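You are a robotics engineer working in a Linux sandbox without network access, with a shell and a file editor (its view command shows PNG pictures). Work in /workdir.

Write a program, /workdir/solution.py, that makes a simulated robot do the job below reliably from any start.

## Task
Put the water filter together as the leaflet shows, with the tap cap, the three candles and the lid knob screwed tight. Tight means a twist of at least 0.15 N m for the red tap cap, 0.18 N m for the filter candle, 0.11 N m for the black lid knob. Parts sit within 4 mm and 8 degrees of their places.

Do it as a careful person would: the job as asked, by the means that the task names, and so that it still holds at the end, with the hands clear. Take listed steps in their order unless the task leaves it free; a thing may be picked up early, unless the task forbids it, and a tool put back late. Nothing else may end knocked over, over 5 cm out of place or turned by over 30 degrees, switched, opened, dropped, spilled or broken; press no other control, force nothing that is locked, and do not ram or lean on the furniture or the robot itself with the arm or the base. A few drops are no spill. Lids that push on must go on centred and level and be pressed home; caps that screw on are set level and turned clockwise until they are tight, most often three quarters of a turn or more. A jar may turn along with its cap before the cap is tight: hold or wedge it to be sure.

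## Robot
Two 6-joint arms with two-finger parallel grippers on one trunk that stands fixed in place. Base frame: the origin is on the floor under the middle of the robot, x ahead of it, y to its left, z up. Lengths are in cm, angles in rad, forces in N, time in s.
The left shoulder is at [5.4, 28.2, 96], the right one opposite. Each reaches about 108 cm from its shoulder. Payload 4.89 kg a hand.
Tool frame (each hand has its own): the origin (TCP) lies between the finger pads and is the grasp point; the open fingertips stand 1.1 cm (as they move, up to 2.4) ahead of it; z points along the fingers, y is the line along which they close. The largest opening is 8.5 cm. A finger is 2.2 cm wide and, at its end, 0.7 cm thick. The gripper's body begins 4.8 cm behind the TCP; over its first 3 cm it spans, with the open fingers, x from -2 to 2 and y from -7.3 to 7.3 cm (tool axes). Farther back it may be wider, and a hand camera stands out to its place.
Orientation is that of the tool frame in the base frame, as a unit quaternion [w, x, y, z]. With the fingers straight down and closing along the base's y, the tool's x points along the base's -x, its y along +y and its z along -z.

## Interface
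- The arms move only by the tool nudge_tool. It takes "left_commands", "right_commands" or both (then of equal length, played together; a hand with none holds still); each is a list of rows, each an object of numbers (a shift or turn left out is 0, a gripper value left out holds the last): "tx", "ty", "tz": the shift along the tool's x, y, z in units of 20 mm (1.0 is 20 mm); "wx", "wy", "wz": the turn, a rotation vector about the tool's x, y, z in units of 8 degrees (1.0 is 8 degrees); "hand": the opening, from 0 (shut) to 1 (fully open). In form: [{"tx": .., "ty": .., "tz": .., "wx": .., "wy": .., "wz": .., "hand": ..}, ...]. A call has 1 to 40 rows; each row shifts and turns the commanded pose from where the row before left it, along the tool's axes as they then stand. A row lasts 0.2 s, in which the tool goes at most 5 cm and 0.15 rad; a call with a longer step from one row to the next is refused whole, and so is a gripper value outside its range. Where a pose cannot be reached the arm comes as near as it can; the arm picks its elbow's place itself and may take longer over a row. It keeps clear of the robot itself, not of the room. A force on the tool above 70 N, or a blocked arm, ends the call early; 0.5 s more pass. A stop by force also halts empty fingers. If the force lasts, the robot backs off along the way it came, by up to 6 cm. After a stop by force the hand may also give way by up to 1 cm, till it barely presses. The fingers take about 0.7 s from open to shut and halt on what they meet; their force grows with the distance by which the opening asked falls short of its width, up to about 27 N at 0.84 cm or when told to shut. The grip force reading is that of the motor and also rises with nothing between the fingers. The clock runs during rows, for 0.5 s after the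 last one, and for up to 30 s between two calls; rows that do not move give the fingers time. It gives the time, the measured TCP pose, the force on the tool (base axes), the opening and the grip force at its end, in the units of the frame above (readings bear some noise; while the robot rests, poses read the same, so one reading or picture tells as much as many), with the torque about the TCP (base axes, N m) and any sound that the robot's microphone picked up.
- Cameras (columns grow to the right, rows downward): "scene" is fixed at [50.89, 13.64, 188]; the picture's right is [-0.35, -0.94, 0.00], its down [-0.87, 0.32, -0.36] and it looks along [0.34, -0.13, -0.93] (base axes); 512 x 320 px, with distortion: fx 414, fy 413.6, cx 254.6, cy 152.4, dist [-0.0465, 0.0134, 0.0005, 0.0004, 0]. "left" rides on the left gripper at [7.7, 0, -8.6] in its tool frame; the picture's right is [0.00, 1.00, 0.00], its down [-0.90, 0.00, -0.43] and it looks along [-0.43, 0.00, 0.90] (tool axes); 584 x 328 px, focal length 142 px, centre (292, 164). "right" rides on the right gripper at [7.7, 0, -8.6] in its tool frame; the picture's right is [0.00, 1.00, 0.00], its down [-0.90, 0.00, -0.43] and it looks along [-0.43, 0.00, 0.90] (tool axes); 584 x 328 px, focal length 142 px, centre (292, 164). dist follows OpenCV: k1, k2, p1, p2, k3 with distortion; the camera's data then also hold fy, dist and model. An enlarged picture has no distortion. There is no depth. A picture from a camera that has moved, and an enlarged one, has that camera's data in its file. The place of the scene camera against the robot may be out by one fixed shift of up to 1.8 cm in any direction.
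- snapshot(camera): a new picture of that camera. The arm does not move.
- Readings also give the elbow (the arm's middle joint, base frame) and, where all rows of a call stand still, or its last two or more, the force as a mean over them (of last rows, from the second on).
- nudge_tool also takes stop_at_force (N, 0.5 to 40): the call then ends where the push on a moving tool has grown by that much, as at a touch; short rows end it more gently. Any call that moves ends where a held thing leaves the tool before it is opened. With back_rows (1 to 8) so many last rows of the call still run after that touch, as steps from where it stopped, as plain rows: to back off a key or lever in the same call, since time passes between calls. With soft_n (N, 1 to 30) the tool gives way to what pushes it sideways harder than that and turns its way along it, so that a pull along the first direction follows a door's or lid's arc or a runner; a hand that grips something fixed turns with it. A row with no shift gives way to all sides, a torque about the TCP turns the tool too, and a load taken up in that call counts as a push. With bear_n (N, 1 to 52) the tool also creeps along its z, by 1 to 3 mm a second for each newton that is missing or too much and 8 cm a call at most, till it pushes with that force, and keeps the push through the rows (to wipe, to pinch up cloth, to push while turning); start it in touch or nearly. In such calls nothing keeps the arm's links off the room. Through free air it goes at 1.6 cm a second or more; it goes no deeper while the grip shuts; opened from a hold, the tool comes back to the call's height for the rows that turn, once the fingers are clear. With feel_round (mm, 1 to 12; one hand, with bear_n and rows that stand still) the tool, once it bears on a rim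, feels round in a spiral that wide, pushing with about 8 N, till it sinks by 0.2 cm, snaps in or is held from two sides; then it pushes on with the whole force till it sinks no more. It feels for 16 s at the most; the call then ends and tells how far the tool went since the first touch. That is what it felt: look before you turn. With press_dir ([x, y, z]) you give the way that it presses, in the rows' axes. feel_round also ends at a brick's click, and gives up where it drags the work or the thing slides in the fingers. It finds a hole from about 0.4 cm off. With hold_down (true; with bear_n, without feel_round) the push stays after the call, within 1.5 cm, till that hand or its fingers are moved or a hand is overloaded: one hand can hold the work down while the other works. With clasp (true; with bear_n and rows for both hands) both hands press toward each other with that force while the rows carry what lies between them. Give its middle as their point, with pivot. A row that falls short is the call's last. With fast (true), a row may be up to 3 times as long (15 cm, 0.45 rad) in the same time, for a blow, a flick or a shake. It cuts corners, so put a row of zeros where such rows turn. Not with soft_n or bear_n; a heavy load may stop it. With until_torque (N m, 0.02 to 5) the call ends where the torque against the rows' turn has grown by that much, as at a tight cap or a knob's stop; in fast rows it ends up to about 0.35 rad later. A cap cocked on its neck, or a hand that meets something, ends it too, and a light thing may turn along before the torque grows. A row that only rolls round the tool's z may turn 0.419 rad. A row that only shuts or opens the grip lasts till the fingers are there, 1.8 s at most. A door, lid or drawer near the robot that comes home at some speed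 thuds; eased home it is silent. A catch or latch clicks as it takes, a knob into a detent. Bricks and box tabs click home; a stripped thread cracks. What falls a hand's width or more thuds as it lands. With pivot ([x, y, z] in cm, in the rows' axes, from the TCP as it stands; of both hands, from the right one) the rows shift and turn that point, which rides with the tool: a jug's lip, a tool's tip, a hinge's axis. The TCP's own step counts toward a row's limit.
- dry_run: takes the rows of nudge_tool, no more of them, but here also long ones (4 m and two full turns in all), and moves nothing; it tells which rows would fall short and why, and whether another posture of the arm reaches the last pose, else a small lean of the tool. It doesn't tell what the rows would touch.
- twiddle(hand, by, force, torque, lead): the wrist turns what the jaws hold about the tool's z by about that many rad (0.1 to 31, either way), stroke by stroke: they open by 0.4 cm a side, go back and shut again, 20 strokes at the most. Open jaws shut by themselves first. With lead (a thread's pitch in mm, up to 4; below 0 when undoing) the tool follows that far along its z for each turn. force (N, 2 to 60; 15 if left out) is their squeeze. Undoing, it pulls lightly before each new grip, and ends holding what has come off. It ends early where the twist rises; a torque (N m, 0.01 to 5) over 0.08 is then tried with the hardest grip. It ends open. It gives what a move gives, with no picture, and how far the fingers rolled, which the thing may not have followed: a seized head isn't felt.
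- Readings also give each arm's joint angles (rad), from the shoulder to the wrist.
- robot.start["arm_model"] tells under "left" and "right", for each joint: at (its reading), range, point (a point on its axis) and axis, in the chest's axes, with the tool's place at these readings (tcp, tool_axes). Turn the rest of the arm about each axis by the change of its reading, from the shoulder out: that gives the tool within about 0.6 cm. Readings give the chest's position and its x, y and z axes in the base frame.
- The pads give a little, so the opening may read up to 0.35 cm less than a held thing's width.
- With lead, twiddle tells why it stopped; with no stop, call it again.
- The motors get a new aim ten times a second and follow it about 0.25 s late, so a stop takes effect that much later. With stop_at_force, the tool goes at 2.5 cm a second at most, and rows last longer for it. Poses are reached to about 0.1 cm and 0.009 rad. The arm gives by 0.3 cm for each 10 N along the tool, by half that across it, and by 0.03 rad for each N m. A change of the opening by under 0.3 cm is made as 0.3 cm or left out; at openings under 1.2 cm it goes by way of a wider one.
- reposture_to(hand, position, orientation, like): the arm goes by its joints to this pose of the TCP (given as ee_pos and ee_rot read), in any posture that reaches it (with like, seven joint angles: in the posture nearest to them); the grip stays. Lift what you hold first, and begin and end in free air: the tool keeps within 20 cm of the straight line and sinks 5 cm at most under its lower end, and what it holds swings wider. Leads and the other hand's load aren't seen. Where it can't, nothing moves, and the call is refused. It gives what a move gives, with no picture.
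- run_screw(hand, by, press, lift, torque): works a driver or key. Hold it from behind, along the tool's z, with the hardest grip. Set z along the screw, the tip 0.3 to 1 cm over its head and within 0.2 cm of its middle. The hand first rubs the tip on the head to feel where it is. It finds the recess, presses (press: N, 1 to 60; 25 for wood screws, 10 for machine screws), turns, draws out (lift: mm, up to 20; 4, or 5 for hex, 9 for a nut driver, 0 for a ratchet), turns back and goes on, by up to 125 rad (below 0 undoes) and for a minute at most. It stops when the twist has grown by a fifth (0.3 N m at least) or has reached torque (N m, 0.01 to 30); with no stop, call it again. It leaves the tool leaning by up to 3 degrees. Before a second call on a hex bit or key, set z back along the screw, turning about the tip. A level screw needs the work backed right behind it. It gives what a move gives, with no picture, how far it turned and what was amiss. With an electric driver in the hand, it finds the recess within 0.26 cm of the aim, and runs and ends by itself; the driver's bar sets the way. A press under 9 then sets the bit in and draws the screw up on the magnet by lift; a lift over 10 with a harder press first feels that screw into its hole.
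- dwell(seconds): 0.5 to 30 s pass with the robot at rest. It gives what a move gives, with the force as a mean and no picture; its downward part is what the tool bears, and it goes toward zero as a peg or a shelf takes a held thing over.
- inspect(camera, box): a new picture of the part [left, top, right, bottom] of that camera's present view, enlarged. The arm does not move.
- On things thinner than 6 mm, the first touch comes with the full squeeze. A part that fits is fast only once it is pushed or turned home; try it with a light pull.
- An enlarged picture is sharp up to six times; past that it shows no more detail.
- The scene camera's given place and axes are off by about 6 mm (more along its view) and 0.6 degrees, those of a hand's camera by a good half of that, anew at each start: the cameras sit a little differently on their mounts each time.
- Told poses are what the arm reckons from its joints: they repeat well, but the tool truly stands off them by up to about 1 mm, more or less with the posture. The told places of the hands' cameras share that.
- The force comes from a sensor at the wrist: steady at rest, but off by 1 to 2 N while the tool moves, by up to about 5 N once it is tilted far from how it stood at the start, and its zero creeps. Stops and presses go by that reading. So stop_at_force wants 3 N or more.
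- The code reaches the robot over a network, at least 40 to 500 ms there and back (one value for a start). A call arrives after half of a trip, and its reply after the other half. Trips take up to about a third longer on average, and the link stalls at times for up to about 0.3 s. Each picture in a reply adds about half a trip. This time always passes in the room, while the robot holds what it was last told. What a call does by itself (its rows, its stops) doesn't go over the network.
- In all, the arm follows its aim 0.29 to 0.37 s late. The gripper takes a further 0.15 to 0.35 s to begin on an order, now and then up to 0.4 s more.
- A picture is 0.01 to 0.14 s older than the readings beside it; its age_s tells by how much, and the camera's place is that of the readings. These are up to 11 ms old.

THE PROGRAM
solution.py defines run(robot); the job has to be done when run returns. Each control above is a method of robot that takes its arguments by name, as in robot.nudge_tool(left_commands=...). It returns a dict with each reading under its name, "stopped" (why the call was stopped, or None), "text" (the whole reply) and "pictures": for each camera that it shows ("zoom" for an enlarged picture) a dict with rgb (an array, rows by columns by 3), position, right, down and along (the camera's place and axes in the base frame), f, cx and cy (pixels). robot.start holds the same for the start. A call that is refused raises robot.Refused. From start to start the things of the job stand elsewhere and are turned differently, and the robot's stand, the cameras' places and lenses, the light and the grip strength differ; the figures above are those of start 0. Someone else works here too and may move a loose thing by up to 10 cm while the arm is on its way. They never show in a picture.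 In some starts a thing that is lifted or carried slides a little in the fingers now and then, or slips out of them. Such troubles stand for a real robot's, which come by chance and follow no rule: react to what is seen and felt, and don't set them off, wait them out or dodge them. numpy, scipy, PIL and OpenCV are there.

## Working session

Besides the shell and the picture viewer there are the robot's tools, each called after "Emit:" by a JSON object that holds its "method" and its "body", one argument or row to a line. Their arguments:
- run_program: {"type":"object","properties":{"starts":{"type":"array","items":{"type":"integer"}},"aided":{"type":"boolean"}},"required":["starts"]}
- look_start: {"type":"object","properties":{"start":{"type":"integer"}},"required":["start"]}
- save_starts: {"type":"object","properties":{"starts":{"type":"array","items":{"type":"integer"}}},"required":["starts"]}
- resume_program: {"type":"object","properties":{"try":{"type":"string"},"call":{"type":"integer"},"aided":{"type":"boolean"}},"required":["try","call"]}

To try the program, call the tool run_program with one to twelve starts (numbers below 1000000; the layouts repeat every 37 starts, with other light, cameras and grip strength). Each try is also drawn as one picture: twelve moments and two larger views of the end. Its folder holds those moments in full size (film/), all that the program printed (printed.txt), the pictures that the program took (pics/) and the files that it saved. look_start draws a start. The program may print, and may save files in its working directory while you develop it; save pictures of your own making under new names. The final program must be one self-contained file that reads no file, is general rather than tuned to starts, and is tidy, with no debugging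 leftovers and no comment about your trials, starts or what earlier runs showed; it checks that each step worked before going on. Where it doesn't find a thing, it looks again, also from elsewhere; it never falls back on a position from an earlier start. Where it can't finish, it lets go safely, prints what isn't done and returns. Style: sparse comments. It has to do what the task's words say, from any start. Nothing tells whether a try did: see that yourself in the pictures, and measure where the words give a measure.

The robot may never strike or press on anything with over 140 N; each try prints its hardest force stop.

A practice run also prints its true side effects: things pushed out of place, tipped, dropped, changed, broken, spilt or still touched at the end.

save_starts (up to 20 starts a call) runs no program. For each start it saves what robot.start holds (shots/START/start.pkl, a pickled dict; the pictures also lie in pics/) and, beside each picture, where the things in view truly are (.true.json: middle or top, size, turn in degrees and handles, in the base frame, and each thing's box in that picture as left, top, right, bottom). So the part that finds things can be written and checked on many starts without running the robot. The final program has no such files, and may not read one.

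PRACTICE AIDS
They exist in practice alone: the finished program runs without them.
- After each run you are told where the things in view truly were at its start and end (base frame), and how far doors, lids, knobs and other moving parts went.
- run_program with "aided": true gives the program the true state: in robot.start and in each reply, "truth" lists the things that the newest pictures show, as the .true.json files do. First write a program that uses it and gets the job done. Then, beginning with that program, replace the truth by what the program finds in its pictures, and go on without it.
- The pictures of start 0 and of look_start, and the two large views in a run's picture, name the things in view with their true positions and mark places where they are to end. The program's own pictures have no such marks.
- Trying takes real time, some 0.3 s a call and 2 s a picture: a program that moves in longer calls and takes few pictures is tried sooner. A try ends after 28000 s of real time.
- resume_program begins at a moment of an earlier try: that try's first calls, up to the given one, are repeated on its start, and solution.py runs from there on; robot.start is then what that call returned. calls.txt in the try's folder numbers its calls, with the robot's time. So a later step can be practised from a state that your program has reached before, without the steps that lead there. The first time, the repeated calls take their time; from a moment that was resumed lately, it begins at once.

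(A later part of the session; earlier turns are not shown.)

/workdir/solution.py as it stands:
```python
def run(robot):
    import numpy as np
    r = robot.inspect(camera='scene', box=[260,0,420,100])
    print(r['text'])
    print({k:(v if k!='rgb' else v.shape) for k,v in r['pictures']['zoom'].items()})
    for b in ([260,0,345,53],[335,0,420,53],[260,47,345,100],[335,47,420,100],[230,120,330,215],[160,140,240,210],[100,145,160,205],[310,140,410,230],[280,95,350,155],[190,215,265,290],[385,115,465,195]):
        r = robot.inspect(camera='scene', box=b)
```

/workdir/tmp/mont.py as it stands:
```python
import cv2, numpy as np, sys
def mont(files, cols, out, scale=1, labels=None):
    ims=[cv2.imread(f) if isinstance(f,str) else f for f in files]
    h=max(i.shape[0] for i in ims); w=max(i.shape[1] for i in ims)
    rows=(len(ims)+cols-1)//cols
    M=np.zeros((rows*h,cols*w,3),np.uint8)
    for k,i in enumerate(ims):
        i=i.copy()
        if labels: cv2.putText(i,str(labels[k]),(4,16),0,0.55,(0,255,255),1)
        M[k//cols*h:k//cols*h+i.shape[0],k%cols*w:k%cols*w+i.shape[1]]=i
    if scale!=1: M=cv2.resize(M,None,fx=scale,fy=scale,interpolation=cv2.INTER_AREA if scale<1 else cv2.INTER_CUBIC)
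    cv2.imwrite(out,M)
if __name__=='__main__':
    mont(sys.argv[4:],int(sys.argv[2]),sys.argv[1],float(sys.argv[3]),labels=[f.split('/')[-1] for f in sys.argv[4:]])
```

View /workdir/tmp/m1.png

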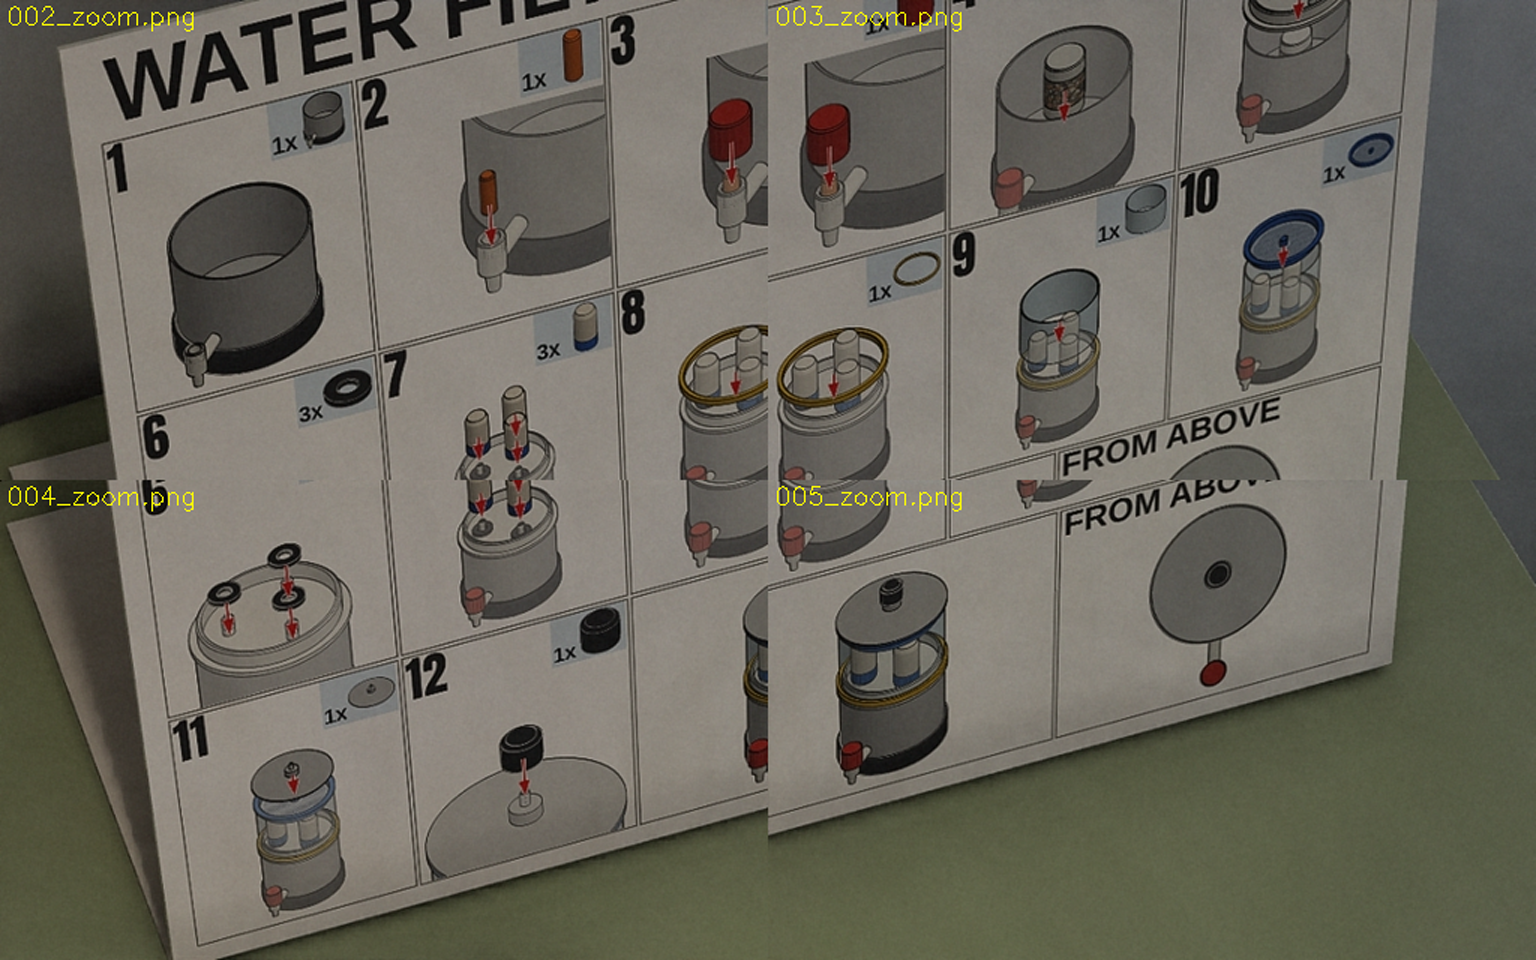

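View /workdir/tmp/m2.png

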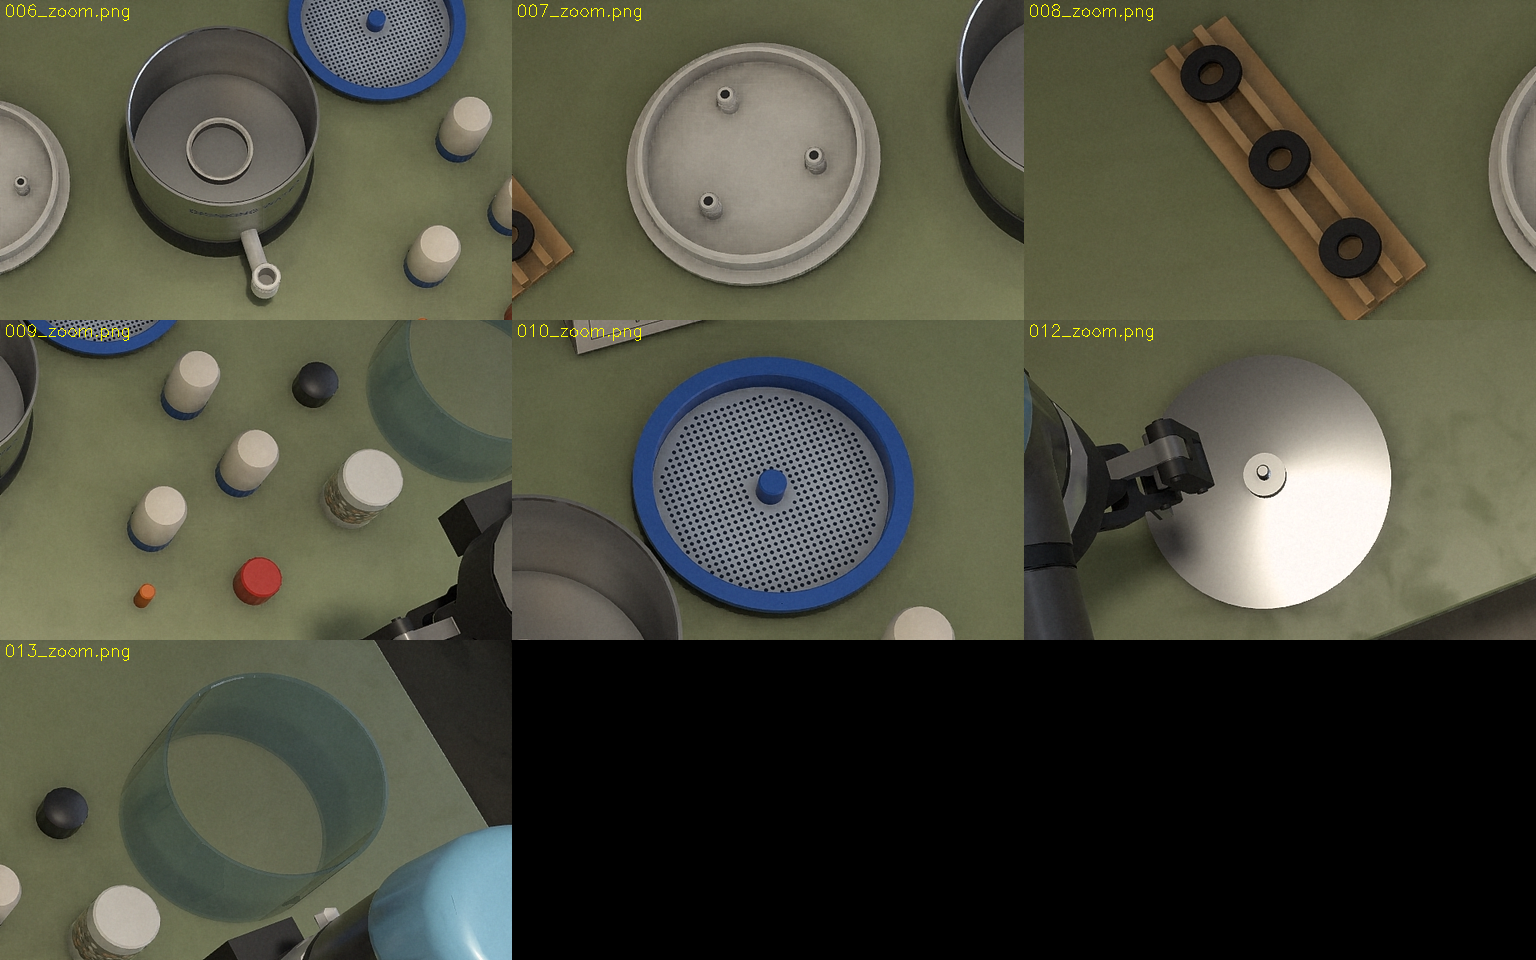

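View /workdir/runs/003_start0/film.png

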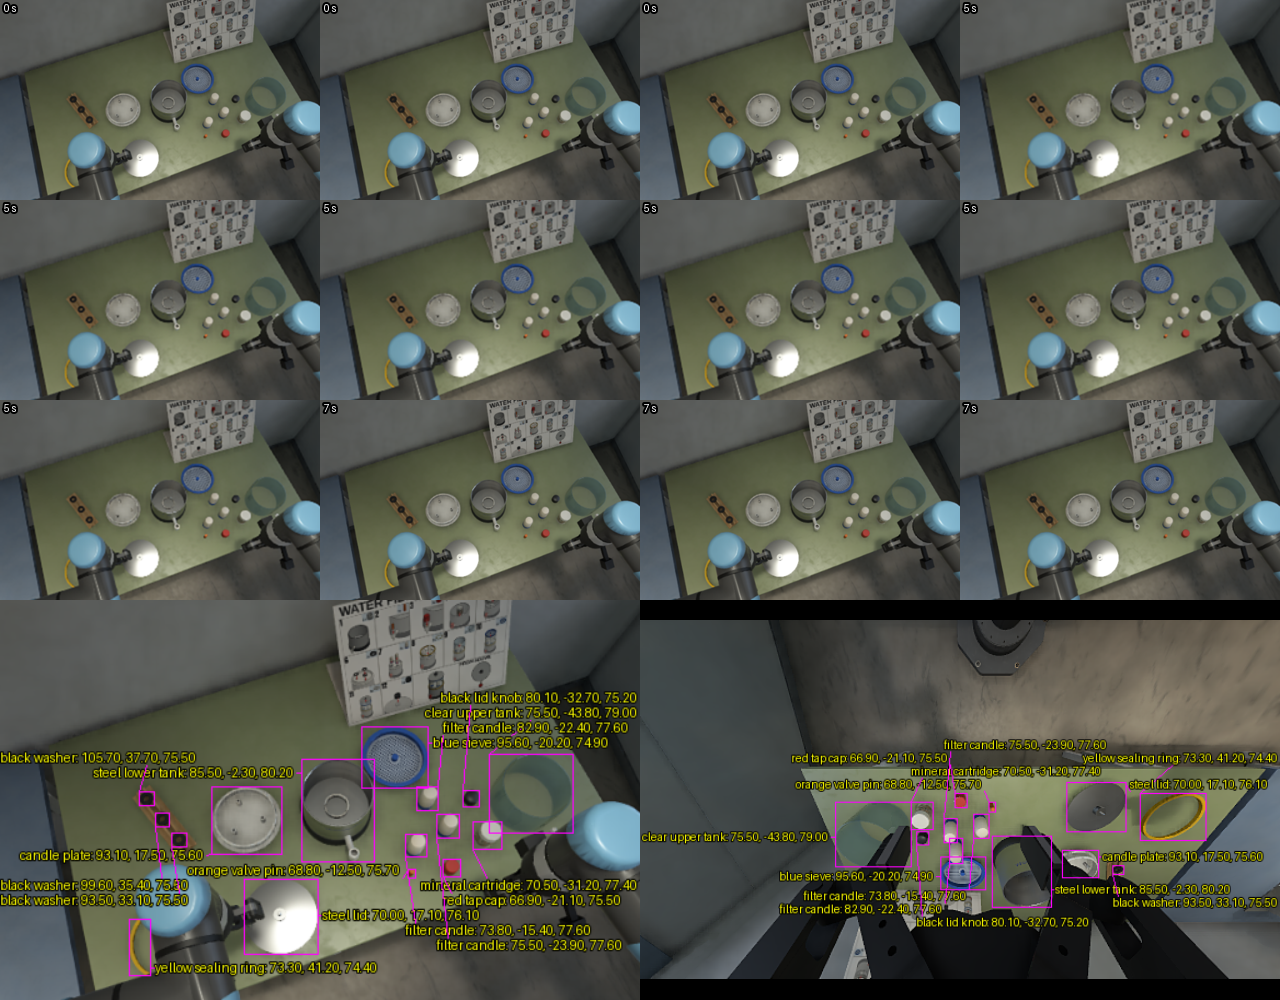

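```bash
cd /workdir; cat > tmp/stats.py <<'E'
import json, numpy as np, pickle, collections
D=collections.defaultdict(list)
for s in range(20):
    seen={}
    for c in ('scene','left','right'):
        for t in json.load(open(f'shots/{s}/pics/000_{c}.true.json'))['things']:
            seen[(t['name'],tuple(t['centre']))]=t
    for t in seen.values(): D[t['name']].append(t['centre']+t['size']+[t['yaw']]+t['foot_top_z'])
    d=pickle.load(open(f'shots/{s}/start.pkl','rb'))
    p=d['pictures']
    print(s,len(seen),d['left_ee_pos'],d['right_ee_pos'],d['chest position'],np.round(p['scene']['position'],0),p['scene']['f'],p['scene']['rgb'].shape,p['left']['f'],p['right']['f'],p['left']['rgb'].shape,p['right']['rgb'].shape, 'dist' in p['left'], [ (t['centre'],t['yaw']) for t in seen.values() if 'lower' in t['name']])
np.set_printoptions(suppress=True,linewidth=200)
for k,v in D.items():
    v=np.array(v); print(k,len(v)); print('   ',v.min(0)); print('   ',v.max(0))
E
python3 tmp/stats.py
```

```text
0 16 [66.49, 25.97, 103.69] [56.34, -20.79, 104.99] [0.01, 0.01, 96.0] [ 51.  14. 188.] 414.0 (320, 512, 3) 142.5 142.5 (328, 584, 3) (328, 584, 3) False [([85.5, -2.3, 80.2], -93.0)]
1 16 [63.36, 18.52, 101.37] [56.5, -22.93, 107.64] [-0.01, 0.01, 96.0] [ 69. -72. 158.] 293.2 (320, 512, 3) 142.5 142.5 (328, 584, 3) (328, 584, 3) False [([84.6, -2.8, 80.2], -91.0)]
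2 16 [53.39, 17.01, 99.7] [62.63, -26.71, 106.49] [-0.01, -0.01, 95.99] [ 57.   3. 191.] 425.2 (320, 512, 3) 142.5 142.5 (328, 584, 3) (328, 584, 3) False [([83.3, -3.4, 80.2], -90.0)]
3 16 [57.58, 15.52, 103.31] [52.12, -20.72, 106.22] [-0.0, -0.02, 96.01] [ 57. -24. 186.] 406.0 (320, 512, 3) 142.5 142.5 (328, 584, 3) (328, 584, 3) False [([82.1, -3.1, 80.2], -94.0)]
4 16 [64.09, 18.82, 101.58] [61.13, -25.49, 103.1] [0.02, -0.01, 96.0] [ 60. -10. 184.] 425.2 (320, 512, 3) 142.5 142.5 (328, 584, 3) (328, 584, 3) False [([83.3, -3.4, 80.2], -94.0)]
5 16 [56.96, 23.99, 101.82] [57.47, -24.23, 108.89] [0.0, -0.01, 95.98] [ 44. -73. 148.] 327.3 (320, 512, 3) 142.5 142.5 (328, 584, 3) (328, 584, 3) False [([83.9, -3.6, 80.2], -92.0)]
6 16 [56.8, 22.85, 108.04] [60.42, -29.17, 108.26] [-0.02, -0.02, 95.99] [ 59.  -5. 189.] 425.2 (320, 512, 3) 142.5 142.5 (328, 584, 3) (328, 584, 3) False [([82.4, -3.2, 80.2], -88.0)]
7 16 [67.4, 27.55, 102.19] [57.24, -29.55, 110.2] [-0.0, -0.01, 96.0] [ 43.  -3. 184.] 425.2 (320, 512, 3) 142.5 142.5 (328, 584, 3) (328, 584, 3) False [([85.3, -3.0, 80.2], -96.0)]
8 16 [68.37, 26.52, 102.22] [52.07, -20.68, 109.77] [0.02, 0.01, 95.98] [ 47.   6. 186.] 358.4 (320, 512, 3) 142.5 142.5 (328, 584, 3) (328, 584, 3) False [([86.2, -3.3, 80.2], -88.0)]
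9 16 [53.61, 16.44, 107.01] [56.64, -26.06, 102.7] [-0.0, 0.03, 96.01] [ 56.  -8. 188.] 425.2 (320, 512, 3) 142.5 142.5 (328, 584, 3) (328, 584, 3) False [([83.6, -3.1, 80.2], -86.0)]
10 16 [63.23, 21.85, 106.78] [59.57, -31.75, 106.45] [0.01, -0.01, 96.01] [ 42.  -5. 184.] 425.2 (320, 512, 3) 142.5 142.5 (328, 584, 3) (328, 584, 3) False [([81.4, -2.0, 80.2], -93.0)]
11 16 [65.02, 21.34, 108.29] [63.51, -24.79, 109.86] [0.01, -0.02, 96.02] [ 57.  20. 187.] 346.4 (320, 512, 3) 142.5 142.5 (328, 584, 3) (328, 584, 3) False [([85.0, -2.4, 80.2], -87.0)]
12 16 [62.1, 18.09, 108.82] [65.99, -35.27, 102.72] [-0.0, 0.01, 96.01] [ 47.  81. 142.] 357.7 (320, 512, 3) 142.5 142.5 (328, 584, 3) (328, 584, 3) False [([83.2, -3.1, 80.2], -96.0)]
13 16 [58.89, 23.7, 100.18] [67.47, -28.56, 101.49] [-0.01, -0.0, 95.98] [ 47.  -8. 184.] 425.2 (320, 512, 3) 142.5 142.5 (328, 584, 3) (328, 584, 3) False [([82.2, -1.7, 80.2], -89.0)]
14 16 [53.9, 15.35, 108.0] [63.7, -28.9, 110.0] [-0.01, -0.01, 96.02] [ 51.  -1. 188.] 425.2 (320, 512, 3) 142.5 142.5 (328, 584, 3) (328, 584, 3) False [([86.5, -1.7, 80.2], -89.0)]
15 16 [53.83, 15.56, 104.29] [58.2, -25.98, 100.82] [0.01, -0.0, 95.99] [ 51.  16. 184.] 346.4 (320, 512, 3) 142.5 142.5 (328, 584, 3) (328, 584, 3) False [([83.0, -2.6, 80.2], -87.0)]
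16 16 [53.4, 16.97, 100.26] [58.92, -31.88, 106.89] [-0.01, -0.01, 95.99] [ 60.  50. 172.] 289.8 (320, 512, 3) 142.5 142.5 (328, 584, 3) (328, 584, 3) False [([83.2, -2.9, 80.2], -86.0)]
17 16 [64.62, 27.46, 105.97] [55.91, -30.14, 99.85] [-0.01, 0.01, 95.99] [ 62. -30. 186.] 314.1 (320, 512, 3) 142.5 142.5 (328, 584, 3) (328, 584, 3) False [([81.1, -1.7, 80.2], -88.0)]
18 16 [67.02, 22.43, 101.0] [64.09, -27.06, 105.7] [-0.01, 0.01, 96.0] [ 54. -16. 188.] 425.2 (320, 512, 3) 142.5 142.5 (328, 584, 3) (328, 584, 3) False [([81.3, -2.9, 80.2], -87.0)]
19 16 [53.55, 16.54, 101.51] [70.77, -33.71, 99.98] [-0.01, 0.02, 96.01] [ 45.  46. 172.] 293.7 (320, 512, 3) 142.5 142.5 (328, 584, 3) (328, 584, 3) False [([85.7, -3.4, 80.2], -93.0)]
steel lower tank 20
    [ 81.1  -3.6  80.2  16.   21.   12.5 -96.   74.   86.5]
    [ 86.5  -1.7  80.2  16.   21.   12.5 -86.   74.   86.5]
orange valve pin 20
    [  61.6  -18.7   75.7    1.2    1.2    3.4 -119.    74.    77.4]
    [ 74.5   1.3  75.7   1.2   1.2   3.4 -56.   74.   77.4]
mineral cartridge 20
    [  64.8  -31.2   77.4    4.5    4.5    6.8 -124.    74.    80.7]
    [ 74.  -22.1  77.4   4.5   4.5   6.8 -54.   74.   80.7]
candle plate 20
    [  89.9   15.8   75.6   15.8   15.8    3.3 -115.    74.    77.3]
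    [100.8  20.2  75.6  15.8  15.8   3.3 -64.   74.   77.3]
black washer 60
    [  84.3   29.3   75.5    3.2    3.     0.5 -118.    75.3   75.8]
    [109.6  39.3  75.5   3.2   3.    0.5 -65.   75.3  75.8]
yellow sealing ring 20
    [  69.4   35.9   74.4   15.8   15.8    0.9 -114.    74.    74.9]
    [ 75.9  41.9  74.4  15.8  15.8   0.9 -74.   74.   74.9]
clear upper tank 20
    [  69.8  -48.5   79.    15.    15.    10.  -120.    74.    84. ]
    [ 83.  -41.3  79.   15.   15.   10.  -65.   74.   84. ]
blue sieve 20
    [  91.5  -24.5   74.9   15.6   15.6    1.8 -101.    74.    75.8]
    [ 97.  -20.2  74.9  15.6  15.6   1.8 -86.   74.   75.8]
steel lid 20
    [  69.1   15.4   76.1   15.6   15.6    4.2 -100.    74.    78.2]
    [ 78.2  17.9  76.1  15.6  15.6   4.2 -79.   74.   78.2]
red tap cap 20
    [  62.5  -27.9   75.5    3.1    3.1    3.  -126.    74.    77. ]
    [ 81.   -3.9  75.5   3.1   3.1   3.  -52.   74.   77. ]
filter candle 60
    [  68.3  -33.5   77.6    3.6    3.5    7.2 -122.    74.    81.2]
    [ 83.7  -4.7  77.6   3.6   3.5   7.2 -67.   74.   81.2]
black lid knob 20
    [  80.1  -40.7   75.2    3.2    3.2    2.5 -123.    74.    76.5]
    [100.5 -32.7  75.2   3.2   3.2   2.5 -59.   74.   76.5]
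```

```bash
cd /workdir; mkdir -p dev; cat > dev/kin.py <<'E'
import numpy as np, pickle
from scipy.spatial.transform import Rotation as Rot
d=pickle.load(open('shots/0/start.pkl','rb'))
R0=np.diag([-1.,1,-1])
def ori(yaw,tilt): return Rot.from_euler('z',yaw).as_matrix()@Rot.from_euler('y',-tilt).as_matrix()@R0
def stretch(side,p,R):
    m=d['arm_model'][side]; P=np.array(m['point']); A=np.array(m['axis']); tcp=np.array(m['tcp']); T=np.array(m['tool_axes'])
    base=P[0]+[0,0,96]
    off=(tcp-P[0])@A[1]
    flange=(P[5]-tcp)@T[2]
    fw=(tcp-P[5])@np.cross(A[1],[0,0,1])
    w=p+R[:,2]*flange-base
    a=np.arctan2(w[1],w[0])-np.arcsin(off/np.hypot(*w[:2]))
    lat=np.array([-np.sin(a),np.cos(a),0])
    ax=np.cross(R[:,2],lat); ax/=np.linalg.norm(ax)
    w1=w-ax*fw-lat*off
    l1=np.linalg.norm(np.cross(P[3]-P[1],A[1])); l2=np.linalg.norm(np.cross(P[4]-P[3],A[1]))
    return np.linalg.norm(w1), l1+l2, np.degrees(a), off, flange, fw
if __name__=='__main__':
    print(stretch('left',np.array([66.49,25.97,103.69]),R0))
    for name,side,p in [('washer','left',(109.6,39,75.8)),('washer place','left',(92,-3,90)),('knob','right',(100.5,-40,76)),('sieve','right',(97,-22,76)),('cart over','right',(89,-2,96)),('cart','right',(89,-2,84)),('candle','right',(93,0,94)),('candle over','right',(93,0,103)),('knob place','right',(89,-2,105)),('lid place','left',(89,-3,104)),('plate','left',(100.8,20,76)),('tap','right',(77,-3,85))]:
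        a=stretch(side,np.array(p),R0)[2]
        print(name,round(a),[round(stretch(side,np.array(p),ori(np.radians(a),np.radians(t)))[0],1) for t in (0,10,20,30,40,50)])
E
python3 dev/kin.py
```

```text
(np.float64(60.27725535645973), np.float64(81.69832695423668), np.float64(-2.4861266573679184), np.float64(-13.391008), np.float64(-24.201856), np.float64(9.979045000000005))
washer 6 [np.float64(92.9), np.float64(88.8), np.float64(85.1), np.float64(82.1), np.float64(80.0), np.float64(78.8)]
washer place -20 [np.float64(88.1), np.float64(83.7), np.float64(79.6), np.float64(76.0), np.float64(73.2), np.float64(71.2)]
knob -7 [np.float64(83.7), np.float64(79.5), np.float64(75.9), np.float64(72.9), np.float64(70.8), np.float64(69.7)]
sieve 4 [np.float64(82.3), np.float64(78.2), np.float64(74.5), np.float64(71.5), np.float64(69.4), np.float64(68.3)]
cart over 17 [np.float64(84.7), np.float64(80.2), np.float64(76.0), np.float64(72.2), np.float64(69.0), np.float64(66.7)]
cart 17 [np.float64(82.1), np.float64(77.8), np.float64(73.8), np.float64(70.5), np.float64(67.9), np.float64(66.3)]
candle 18 [np.float64(88.5), np.float64(84.1), np.float64(79.9), np.float64(76.2), np.float64(73.2), np.float64(70.9)]
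candle over 18 [np.float64(91.2), np.float64(86.6), np.float64(82.3), np.float64(78.3), np.float64(74.9), np.float64(72.3)]
knob place 17 [np.float64(87.7), np.float64(83.1), np.float64(78.7), np.float64(74.7), np.float64(71.1), np.float64(68.3)]
lid place -20 [np.float64(89.5), np.float64(84.9), np.float64(80.6), np.float64(76.6), np.float64(73.1), np.float64(70.3)]
plate -5 [np.float64(86.5), np.float64(82.4), np.float64(78.7), np.float64(75.8), np.float64(73.6), np.float64(72.5)]
tap 19 [np.float64(71.1), np.float64(66.8), np.float64(62.8), np.float64(59.3), np.float64(56.7), np.float64(55.0)]
```

```bash
cd /workdir; cat > dev/explib.py <<'E'
import time, pickle
import numpy as np, cv2
from scipy.spatial.transform import Rotation as Rot
R0=np.diag([-1.,1,-1])
def ori(yaw,tilt,roll=0): return Rot.from_euler('z',yaw,degrees=True).as_matrix()@Rot.from_euler('y',-tilt,degrees=True).as_matrix()@R0@Rot.from_euler('z',roll,degrees=True).as_matrix()
def quat(q): return Rot.from_quat([q[1],q[2],q[3],q[0]]).as_matrix()
class X:
    def __init__(s,robot):
        s.r=robot; s.last=robot.start; s.n=0; s.pics=dict(robot.start.get('pictures',{}))
    def pose(s,side): return np.array(s.last[side+'_ee_pos']),quat(s.last[side+'_ee_rot'])
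    def call(s,name,**kw):
        t=time.time(); r=getattr(s.r,name)(**kw)
        if 'left_ee_pos' in r: s.last=r
        s.pics.update(r.get('pictures',{}))
        return r
    def rows(s,side,p,R,hand=None,step=4,turn=.14):
        p0,Ra=s.pose(side); w=Rot.from_matrix(Ra.T@R).as_rotvec()
        n=int(max(1,np.ceil(np.linalg.norm(p-p0)/step),np.ceil(np.linalg.norm(w)/turn)))
        out=[]
        for k in range(n):
            Rk=Ra@Rot.from_rotvec(w*k/n).as_matrix(); t=Rk.T@(p-p0)/n/2; v=w/n/np.radians(8)
            row=dict(zip(('tx','ty','tz','wx','wy','wz'),map(float,[*t,*v])))
            if hand is not None: row['hand']=hand
            out.append(row)
        return out
    def go(s,side,p,R=None,hand=None,step=4,say=True,**kw):
        p=np.array(p,float); R=s.pose(side)[1] if R is None else R
        r=s.call('nudge_tool',**{side+'_commands':s.rows(side,p,R,hand,step)},**kw)
        q,Q=s.pose(side)
        if say: print(side,'go',np.round(p,2),'err',np.round(q-p,2),np.round(Rot.from_matrix(Q@R.T).as_rotvec(),4),'F',r[side+'_contact_force'],r[side+'_ft_torque'],'op',r[side+'_opening'],r[side+'_finger_force'],r['stopped'],'t',r['clock'])
        return r
    def zoom(s,side,c,rad,name=None):
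        p,R=s.pose(side); pos=p+R@[7.7,0,-8.6]; d=R.T@(np.array(c)-pos)
        z=d@[-.4293,0,.9031]; u=292+142.5*d[1]/z; v=164+142.5*(d@[-.9031,0,-.4293])/z
        h=max(142.5*rad/z,27.3); w=h*584/328
        u=np.clip(u,w,584-w); v=np.clip(v,h,328-h)
        r=s.call('inspect',camera=side,box=[int(max(0,u-w)),int(max(0,v-h)),int(min(584,u+w)),int(min(328,v+h))])
        pic=r['pictures']['zoom']; pic['pose']=(p,R); pic['truth']=r.get('truth')
        if name: pickle.dump(pic,open(name+'.pkl','wb')); cv2.imwrite(name+'.png',pic['rgb'][...,::-1])
        return r
E
cat > dev/e1.py <<'E'
def run(robot):
    x=X(robot)
    r=x.go('left',[66,25,100],ori(0,0)); print(r['text']); print(r.keys(), r['pictures'].keys())
    r=x.go('left',[66,25,100],ori(0,0))
    r=x.go('left',[66,25,100],ori(0,0))
    r=x.go('left',[60,25,90],ori(0,55))
    r=x.go('left',[58,22,81],ori(0,55))
    r=x.zoom('left',[70,17.1,76],5,'lid_side'); print(r['text'])
    x.zoom('left',[93.1,17.5,75.6],5,'plate_side')
    x.zoom('left',[73.3,41.2,74.4],5,'ring_side')
    x.zoom('left',[93.5,33.1,75],3,'rack_side')
    x.zoom('left',[77,-2,80],5,'tap_side')
    x.go('left',[60,25,100],ori(0,30))
    x.go('left',[88,30,84],ori(0,30))
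    x.zoom('left',[93.1,17.5,75.6],7,'plate_2')
    x.zoom('left',[93.5,33.1,75],3,'rack_2')
    x.zoom('left',[73.3+7,41.2,74.4],3,'ring_2')
    x.go('left',[80,30,105],ori(0,10))
    x.go('right',[58,-18,90],ori(0,55))
    x.go('right',[56,-16,81],ori(0,55))
    x.zoom('right',[68.8,-12.5,75.7],3,'pin_side')
    x.zoom('right',[66.9,-21.1,75.5],3,'cap_side')
    x.zoom('right',[73.8,-15.4,77.6],5,'candle_side')
    x.zoom('right',[70.5,-31.2,77.4],5,'cart_side')
    x.zoom('right',[76,-2,79],5,'tap_side2')
    x.zoom('right',[88,-2,80],10,'tank_side')
    x.go('right',[60,-16,100],ori(0,10))
    x.go('right',[76,-2,92],ori(0,0))
    x.zoom('right',[76,-2,81],3,'tap_top')
    x.go('right',[86,-2,100],ori(0,10))
    x.zoom('right',[88,-2,80],10,'tank_top')
    x.go('right',[86,-25,100],ori(0,20))
    x.go('right',[88,-30,87],ori(0,20))
    x.zoom('right',[95.6,-20.2,75],7,'sieve')
    x.zoom('right',[80.1,-32.7,75],3,'knob')
    x.zoom('right',[75.5,-43.8,79],10,'clear')
    print(x.r.snapshot(camera='right')['text'])
E
cat dev/explib.py dev/e1.py > solution.py
```

```text
(no output)
```

Emit:
{"method": "run_program", "body": {
  "starts": [0]
}}

```text
start 0: the program ran to its end; ended at 44 s after 35 calls; force stops 0; side effects: none; picture: runs/004_start0/film.png
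truly, at the start (base frame, cm): steel lower tank middle [85.5, -2.3, 80.2], turned -93.0 degrees; orange valve pin middle [68.8, -12.5, 75.7], turned -77.0 degrees; mineral cartridge middle [70.5, -31.2, 77.4], turned -113.0 degrees; candle plate middle [93.1, 17.5, 75.6], turned -85.0 degrees; black washer middle [105.7, 37.7, 75.5], turned -69.0 degrees; black washer middle [99.6, 35.4, 75.5], turned -69.0 degrees; black washer middle [93.5, 33.1, 75.5], turned -69.0 degrees; yellow sealing ring middle [73.3, 41.2, 74.4], turned -98.0 degrees; clear upper tank middle [75.5, -43.8, 79.0], turned -91.0 degrees; blue sieve middle [95.6, -20.2, 74.9], turned -90.0 degrees; steel lid middle [70.0, 17.1, 76.1], turned -87.0 degrees; red tap cap middle [66.9, -21.1, 75.5], turned -102.0 degrees; filter candle middle [73.8, -15.4, 77.6], turned -83.0 degrees; filter candle middle [82.9, -22.4, 77.6], turned -122.0 degrees; filter candle middle [75.5, -23.9, 77.6], turned -96.0 degrees; black lid knob middle [80.1, -32.7, 75.2], turned -90.0 degrees
truly, at the end (base frame, cm): steel lower tank middle [85.5, -2.3, 80.2], turned -93.0 degrees; orange valve pin middle [68.8, -12.5, 75.7], turned -77.0 degrees; mineral cartridge middle [70.5, -31.2, 77.4], turned -113.0 degrees; candle plate middle [93.1, 17.5, 75.6], turned -85.0 degrees; black washer middle [105.7, 37.7, 75.5], turned -69.0 degrees; black washer middle [99.6, 35.4, 75.5], turned -69.0 degrees; black washer middle [93.5, 33.1, 75.5], turned -69.0 degrees; yellow sealing ring middle [73.3, 41.2, 74.4], turned -98.0 degrees; clear upper tank middle [75.5, -43.8, 79.0], turned -91.0 degrees; blue sieve middle [95.6, -20.2, 74.9], turned -90.0 degrees; steel lid middle [70.0, 17.1, 76.1], turned -87.0 degrees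; red tap cap middle [66.9, -21.1, 75.5], turned -102.0 degrees; filter candle middle [73.8, -15.4, 77.6], turned -83.0 degrees; filter candle middle [82.9, -22.4, 77.6], turned -122.0 degrees; filter candle middle [75.5, -23.9, 77.6], turned -96.0 degrees; black lid knob middle [80.1, -32.7, 75.2], turned -90.0 degrees
l's z of: [2.967, -2.967]
chest position: [0.01, 0.01, 96.0]
chest axes: [[1.0, 0.0, 0.0], [0.0, 1.0, 0.0], [0.0, 0.0, 1.0]]
dict_keys(['stopped', 'text', 'clock', 'left_ee_pos', 'left_ee_rot', 'left_contact_force', 'left_ft_torque', 'left_opening', 'left_finger_force', 'left_joint angles', 'left_elbow', 'right_ee_pos', 'right_ee_rot', 'right_contact_force', 'right_ft_torque', 'right_opening', 'right_finger_force', 'right_joint angles', 'right_elbow', "left joints allow a turn about the tool's z of", 'chest position', 'chest axes', 'pictures']) dict_keys([])
left go [ 66.  25. 100.] err [-0.04 -0.01  0.04] [0. 0. 0.] F [0.1, 0.2, 0.1] [-0.01, 0.04, 0.01] op 8.51 0.0 None t 2.3
left go [ 66.  25. 100.] err [ 0.08  0.06 -0.05] [0. 0. 0.] F [0.0, -0.2, 0.2] [0.05, 0.02, 0.0] op 8.51 0.1 None t 3.6
left go [60. 25. 90.] err [-0.03 -0.06  0.02] [-0.0018 -0.0032 -0.0009] F [2.7, 0.4, -1.1] [0.01, 0.12, -0.02] op 8.51 0.0 None t 6.1
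left go [58. 22. 81.] err [-0.02  0.    0.  ] [-0.0018 -0.0005 -0.0009] F [2.3, 0.1, -1.6] [0.05, 0.05, 0.05] op 8.51 0.1 None t 7.8
5.46 times; it has an f, cx and cy of its own
left go [ 60.  25. 100.] err [ 0.03 -0.06  0.01] [0.0019 0.0036 0.0005] F [0.3, -0.3, -1.4] [0.05, -0.03, 0.04] op 8.51 0.0 None t 12.7
left go [88. 30. 84.] err [ 0.07  0.02 -0.01] [ 0.0024  0.006  -0.0014] F [0.0, -0.2, -0.7] [0.05, -0.03, 0.04] op 8.51 0.0 None t 15.6
left go [ 80.  30. 105.] err [-0.17  0.03 -0.07] [-0.0042 -0.0077  0.0016] F [-0.4, 0.0, -0.9] [0.03, -0.07, -0.01] op 8.51 0.0 None t 19.4
right go [ 58. -18.  90.] err [ 0.01 -0.05 -0.02] [-0.0009  0.004  -0.0027] F [2.2, -2.4, -0.4] [0.2, 0.05, 0.27] op 8.51 0.1 None t 21.9
right go [ 56. -16.  81.] err [ 0.04 -0.01  0.06] [ 0.0017 -0.0049  0.0054] F [2.3, -2.4, 0.2] [0.2, 0.13, 0.26] op 8.51 0.0 None t 23.6
right go [ 60. -16. 100.] err [ 0.01  0.   -0.13] [-0.002   0.0023 -0.0002] F [0.8, -0.7, -0.6] [0.11, 0.08, 0.01] op 8.51 0.1 None t 30.2
right go [76. -2. 92.] err [ 0.1  -0.05  0.17] [ 0.    -0.008 -0.002] F [-0.2, 0.7, 0.0] [-0.11, -0.04, 0.0] op 8.51 0.1 None t 33.4
right go [ 86.  -2. 100.] err [ 0.02 -0.04 -0.08] [ 0.0002  0.0104 -0.002 ] F [0.3, 0.7, -0.9] [-0.1, 0.0, -0.03] op 8.51 0.1 None t 36.1
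right go [ 86. -25. 100.] err [ 0.06  0.01 -0.02] [ 0.0036 -0.0026  0.0027] F [0.7, -0.5, -0.5] [0.08, 0.06, 0.0] op 8.51 0.1 None t 39.8
right go [ 88. -30.  87.] err [-0.02  0.02 -0.02] [-0.0003 -0.0026  0.002 ] F [0.4, 0.3, -0.5] [-0.03, 0.01, -0.03] op 8.51 0.0 None t 41.9
taken
```

```bash
cd /workdir; d=$(ls -d runs/* | tail -1); ls $d $d/pics | head -80; cat $d/printed.txt
```

```text
runs/004_start0:
calls.txt
candle_side.pkl
candle_side.png
cap_side.pkl
cap_side.png
cart_side.pkl
cart_side.png
clear.pkl
clear.png
film
film.png
knob.pkl
knob.png
lid_side.pkl
lid_side.png
pics
pin_side.pkl
pin_side.png
plate_2.pkl
plate_2.png
plate_side.pkl
plate_side.png
printed.txt
rack_2.pkl
rack_2.png
rack_side.pkl
rack_side.png
ring_2.pkl
ring_2.png
ring_side.pkl
ring_side.png
sieve.pkl
sieve.png
solution.py
tank_side.pkl
tank_side.png
tank_top.pkl
tank_top.png
tap_side.pkl
tap_side.png
tap_side2.pkl
tap_side2.png
tap_top.pkl
tap_top.png

runs/004_start0/pics:
000_left.json
000_left.png
000_right.json
000_right.png
000_scene.json
000_scene.png
007_zoom.json
007_zoom.png
008_zoom.json
008_zoom.png
009_zoom.json
009_zoom.png
010_zoom.json
010_zoom.png
011_zoom.json
011_zoom.png
015_zoom.json
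015_zoom.png
016_zoom.json
016_zoom.png
017_zoom.json
017_zoom.png
022_zoom.json
022_zoom.png
023_zoom.json
023_zoom.png
025_zoom.json
025_zoom.png
026_zoom.json
026_zoom.png
027_zoom.json
027_zoom.png
028_zoom.json
left go [ 66.  25. 100.] err [-0.04  0.    0.02] [0.002 0.002 0.   ] F [0.0, 0.0, 0.2] [0.02, 0.02, 0.01] op 8.51 0.1 None t 1.1
clock: 1.1
left_ee_pos: [65.96, 25.0, 100.02]
left_ee_rot: [-0.001, 0.0, 1.0, 0.001]
left_contact_force: [0.0, 0.0, 0.2]
left_ft_torque: [0.02, 0.02, 0.01]
left_opening: 8.51
left_finger_force: 0.1
left_joint angles: [0.059, 0.326, 0.0, 1.557, 1.881, 1.571, 0.059]
left_elbow: [19.49, 40.5, 136.29]
right_ee_pos: [56.36, -20.77, 104.99]
right_ee_rot: [0.0, 0.001, 1.0, 0.0]
right_contact_force: [0.5, 0.3, -0.2]
right_ft_torque: [-0.05, 0.07, -0.01]
right_opening: 8.51
right_finger_force: 0.0
right_joint angles: [0.15, 0.113, 0.0, 1.689, 1.803, 1.571, 0.154]
right_elbow: [10.7, -40.62, 138.21]
left joints allow a turn about the tool's z of: [2.967, -2.967]
chest position: [0.01, 0.01, 96.0]
chest axes: [[1.0, 0.0, 0.0], [0.0, 1.0, 0.0], [0.0, 0.0, 1.0]]
dict_keys(['stopped', 'text', 'clock', 'left_ee_pos', 'left_ee_rot', 'left_contact_force', 'left_ft_torque', 'left_opening', 'left_finger_force', 'left_joint angles', 'left_elbow', 'right_ee_pos', 'right_ee_rot', 'right_contact_force', 'right_ft_torque', 'right_opening', 'right_finger_force', 'right_joint angles', 'right_elbow', "left joints allow a turn about the tool's z of", 'chest position', 'chest axes', 'pictures']) dict_keys([])
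left go [ 66.  25. 100.] err [-0.04 -0.01  0.04] [0. 0. 0.] F [0.1, 0.2, 0.1] [-0.01, 0.04, 0.01] op 8.51 0.0 None t 2.3
left go [ 66.  25. 100.] err [ 0.08  0.06 -0.05] [0. 0. 0.] F [0.0, -0.2, 0.2] [0.05, 0.02, 0.0] op 8.51 0.1 None t 3.6
left go [60. 25. 90.] err [-0.03 -0.06  0.02] [-0.0018 -0.0032 -0.0009] F [2.7, 0.4, -1.1] [0.01, 0.12, -0.02] op 8.51 0.0 None t 6.1
left go [58. 22. 81.] err [-0.02  0.    0.  ] [-0.0018 -0.0005 -0.0009] F [2.3, 0.1, -1.6] [0.05, 0.05, 0.05] op 8.51 0.1 None t 7.8
5.46 times; it has an f, cx and cy of its own
left go [ 60.  25. 100.] err [ 0.03 -0.06  0.01] [0.0019 0.0036 0.0005] F [0.3, -0.3, -1.4] [0.05, -0.03, 0.04] op 8.51 0.0 None t 12.7
left go [88. 30. 84.] err [ 0.07  0.02 -0.01] [ 0.0024  0.006  -0.0014] F [0.0, -0.2, -0.7] [0.05, -0.03, 0.04] op 8.51 0.0 None t 15.6
left go [ 80.  30. 105.] err [-0.17  0.03 -0.07] [-0.0042 -0.0077  0.0016] F [-0.4, 0.0, -0.9] [0.03, -0.07, -0.01] op 8.51 0.0 None t 19.4
right go [ 58. -18.  90.] err [ 0.01 -0.05 -0.02] [-0.0009  0.004  -0.0027] F [2.2, -2.4, -0.4] [0.2, 0.05, 0.27] op 8.51 0.1 None t 21.9
right go [ 56. -16.  81.] err [ 0.04 -0.01  0.06] [ 0.0017 -0.0049  0.0054] F [2.3, -2.4, 0.2] [0.2, 0.13, 0.26] op 8.51 0.0 None t 23.6
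right go [ 60. -16. 100.] err [ 0.01  0.   -0.13] [-0.002   0.0023 -0.0002] F [0.8, -0.7, -0.6] [0.11, 0.08, 0.01] op 8.51 0.1 None t 30.2
right go [76. -2. 92.] err [ 0.1  -0.05  0.17] [ 0.    -0.008 -0.002] F [-0.2, 0.7, 0.0] [-0.11, -0.04, 0.0] op 8.51 0.1 None t 33.4
right go [ 86.  -2. 100.] err [ 0.02 -0.04 -0.08] [ 0.0002  0.0104 -0.002 ] F [0.3, 0.7, -0.9] [-0.1, 0.0, -0.03] op 8.51 0.1 None t 36.1
right go [ 86. -25. 100.] err [ 0.06  0.01 -0.02] [ 0.0036 -0.0026  0.0027] F [0.7, -0.5, -0.5] [0.08, 0.06, 0.0] op 8.51 0.1 None t 39.8
right go [ 88. -30.  87.] err [-0.02  0.02 -0.02] [-0.0003 -0.0026  0.002 ] F [0.4, 0.3, -0.5] [-0.03, 0.01, -0.03] op 8.51 0.0 None t 41.9
taken
```

```bash
cd /workdir/runs/004_start0; python3 ../../tmp/mont.py ../../tmp/m1.png 3 1 lid_side.png plate_side.png ring_side.png rack_side.png tap_side.png plate_2.png rack_2.png ring_2.png pin_side.png; python3 ../../tmp/mont.py ../../tmp/m2.png 3 1 cap_side.png candle_side.png cart_side.png tap_side2.png tank_side.png tap_top.png tank_top.png sieve.png knob.png clear.png $(ls pics/*right.png | tail -1)
```

```text
(no output)
```

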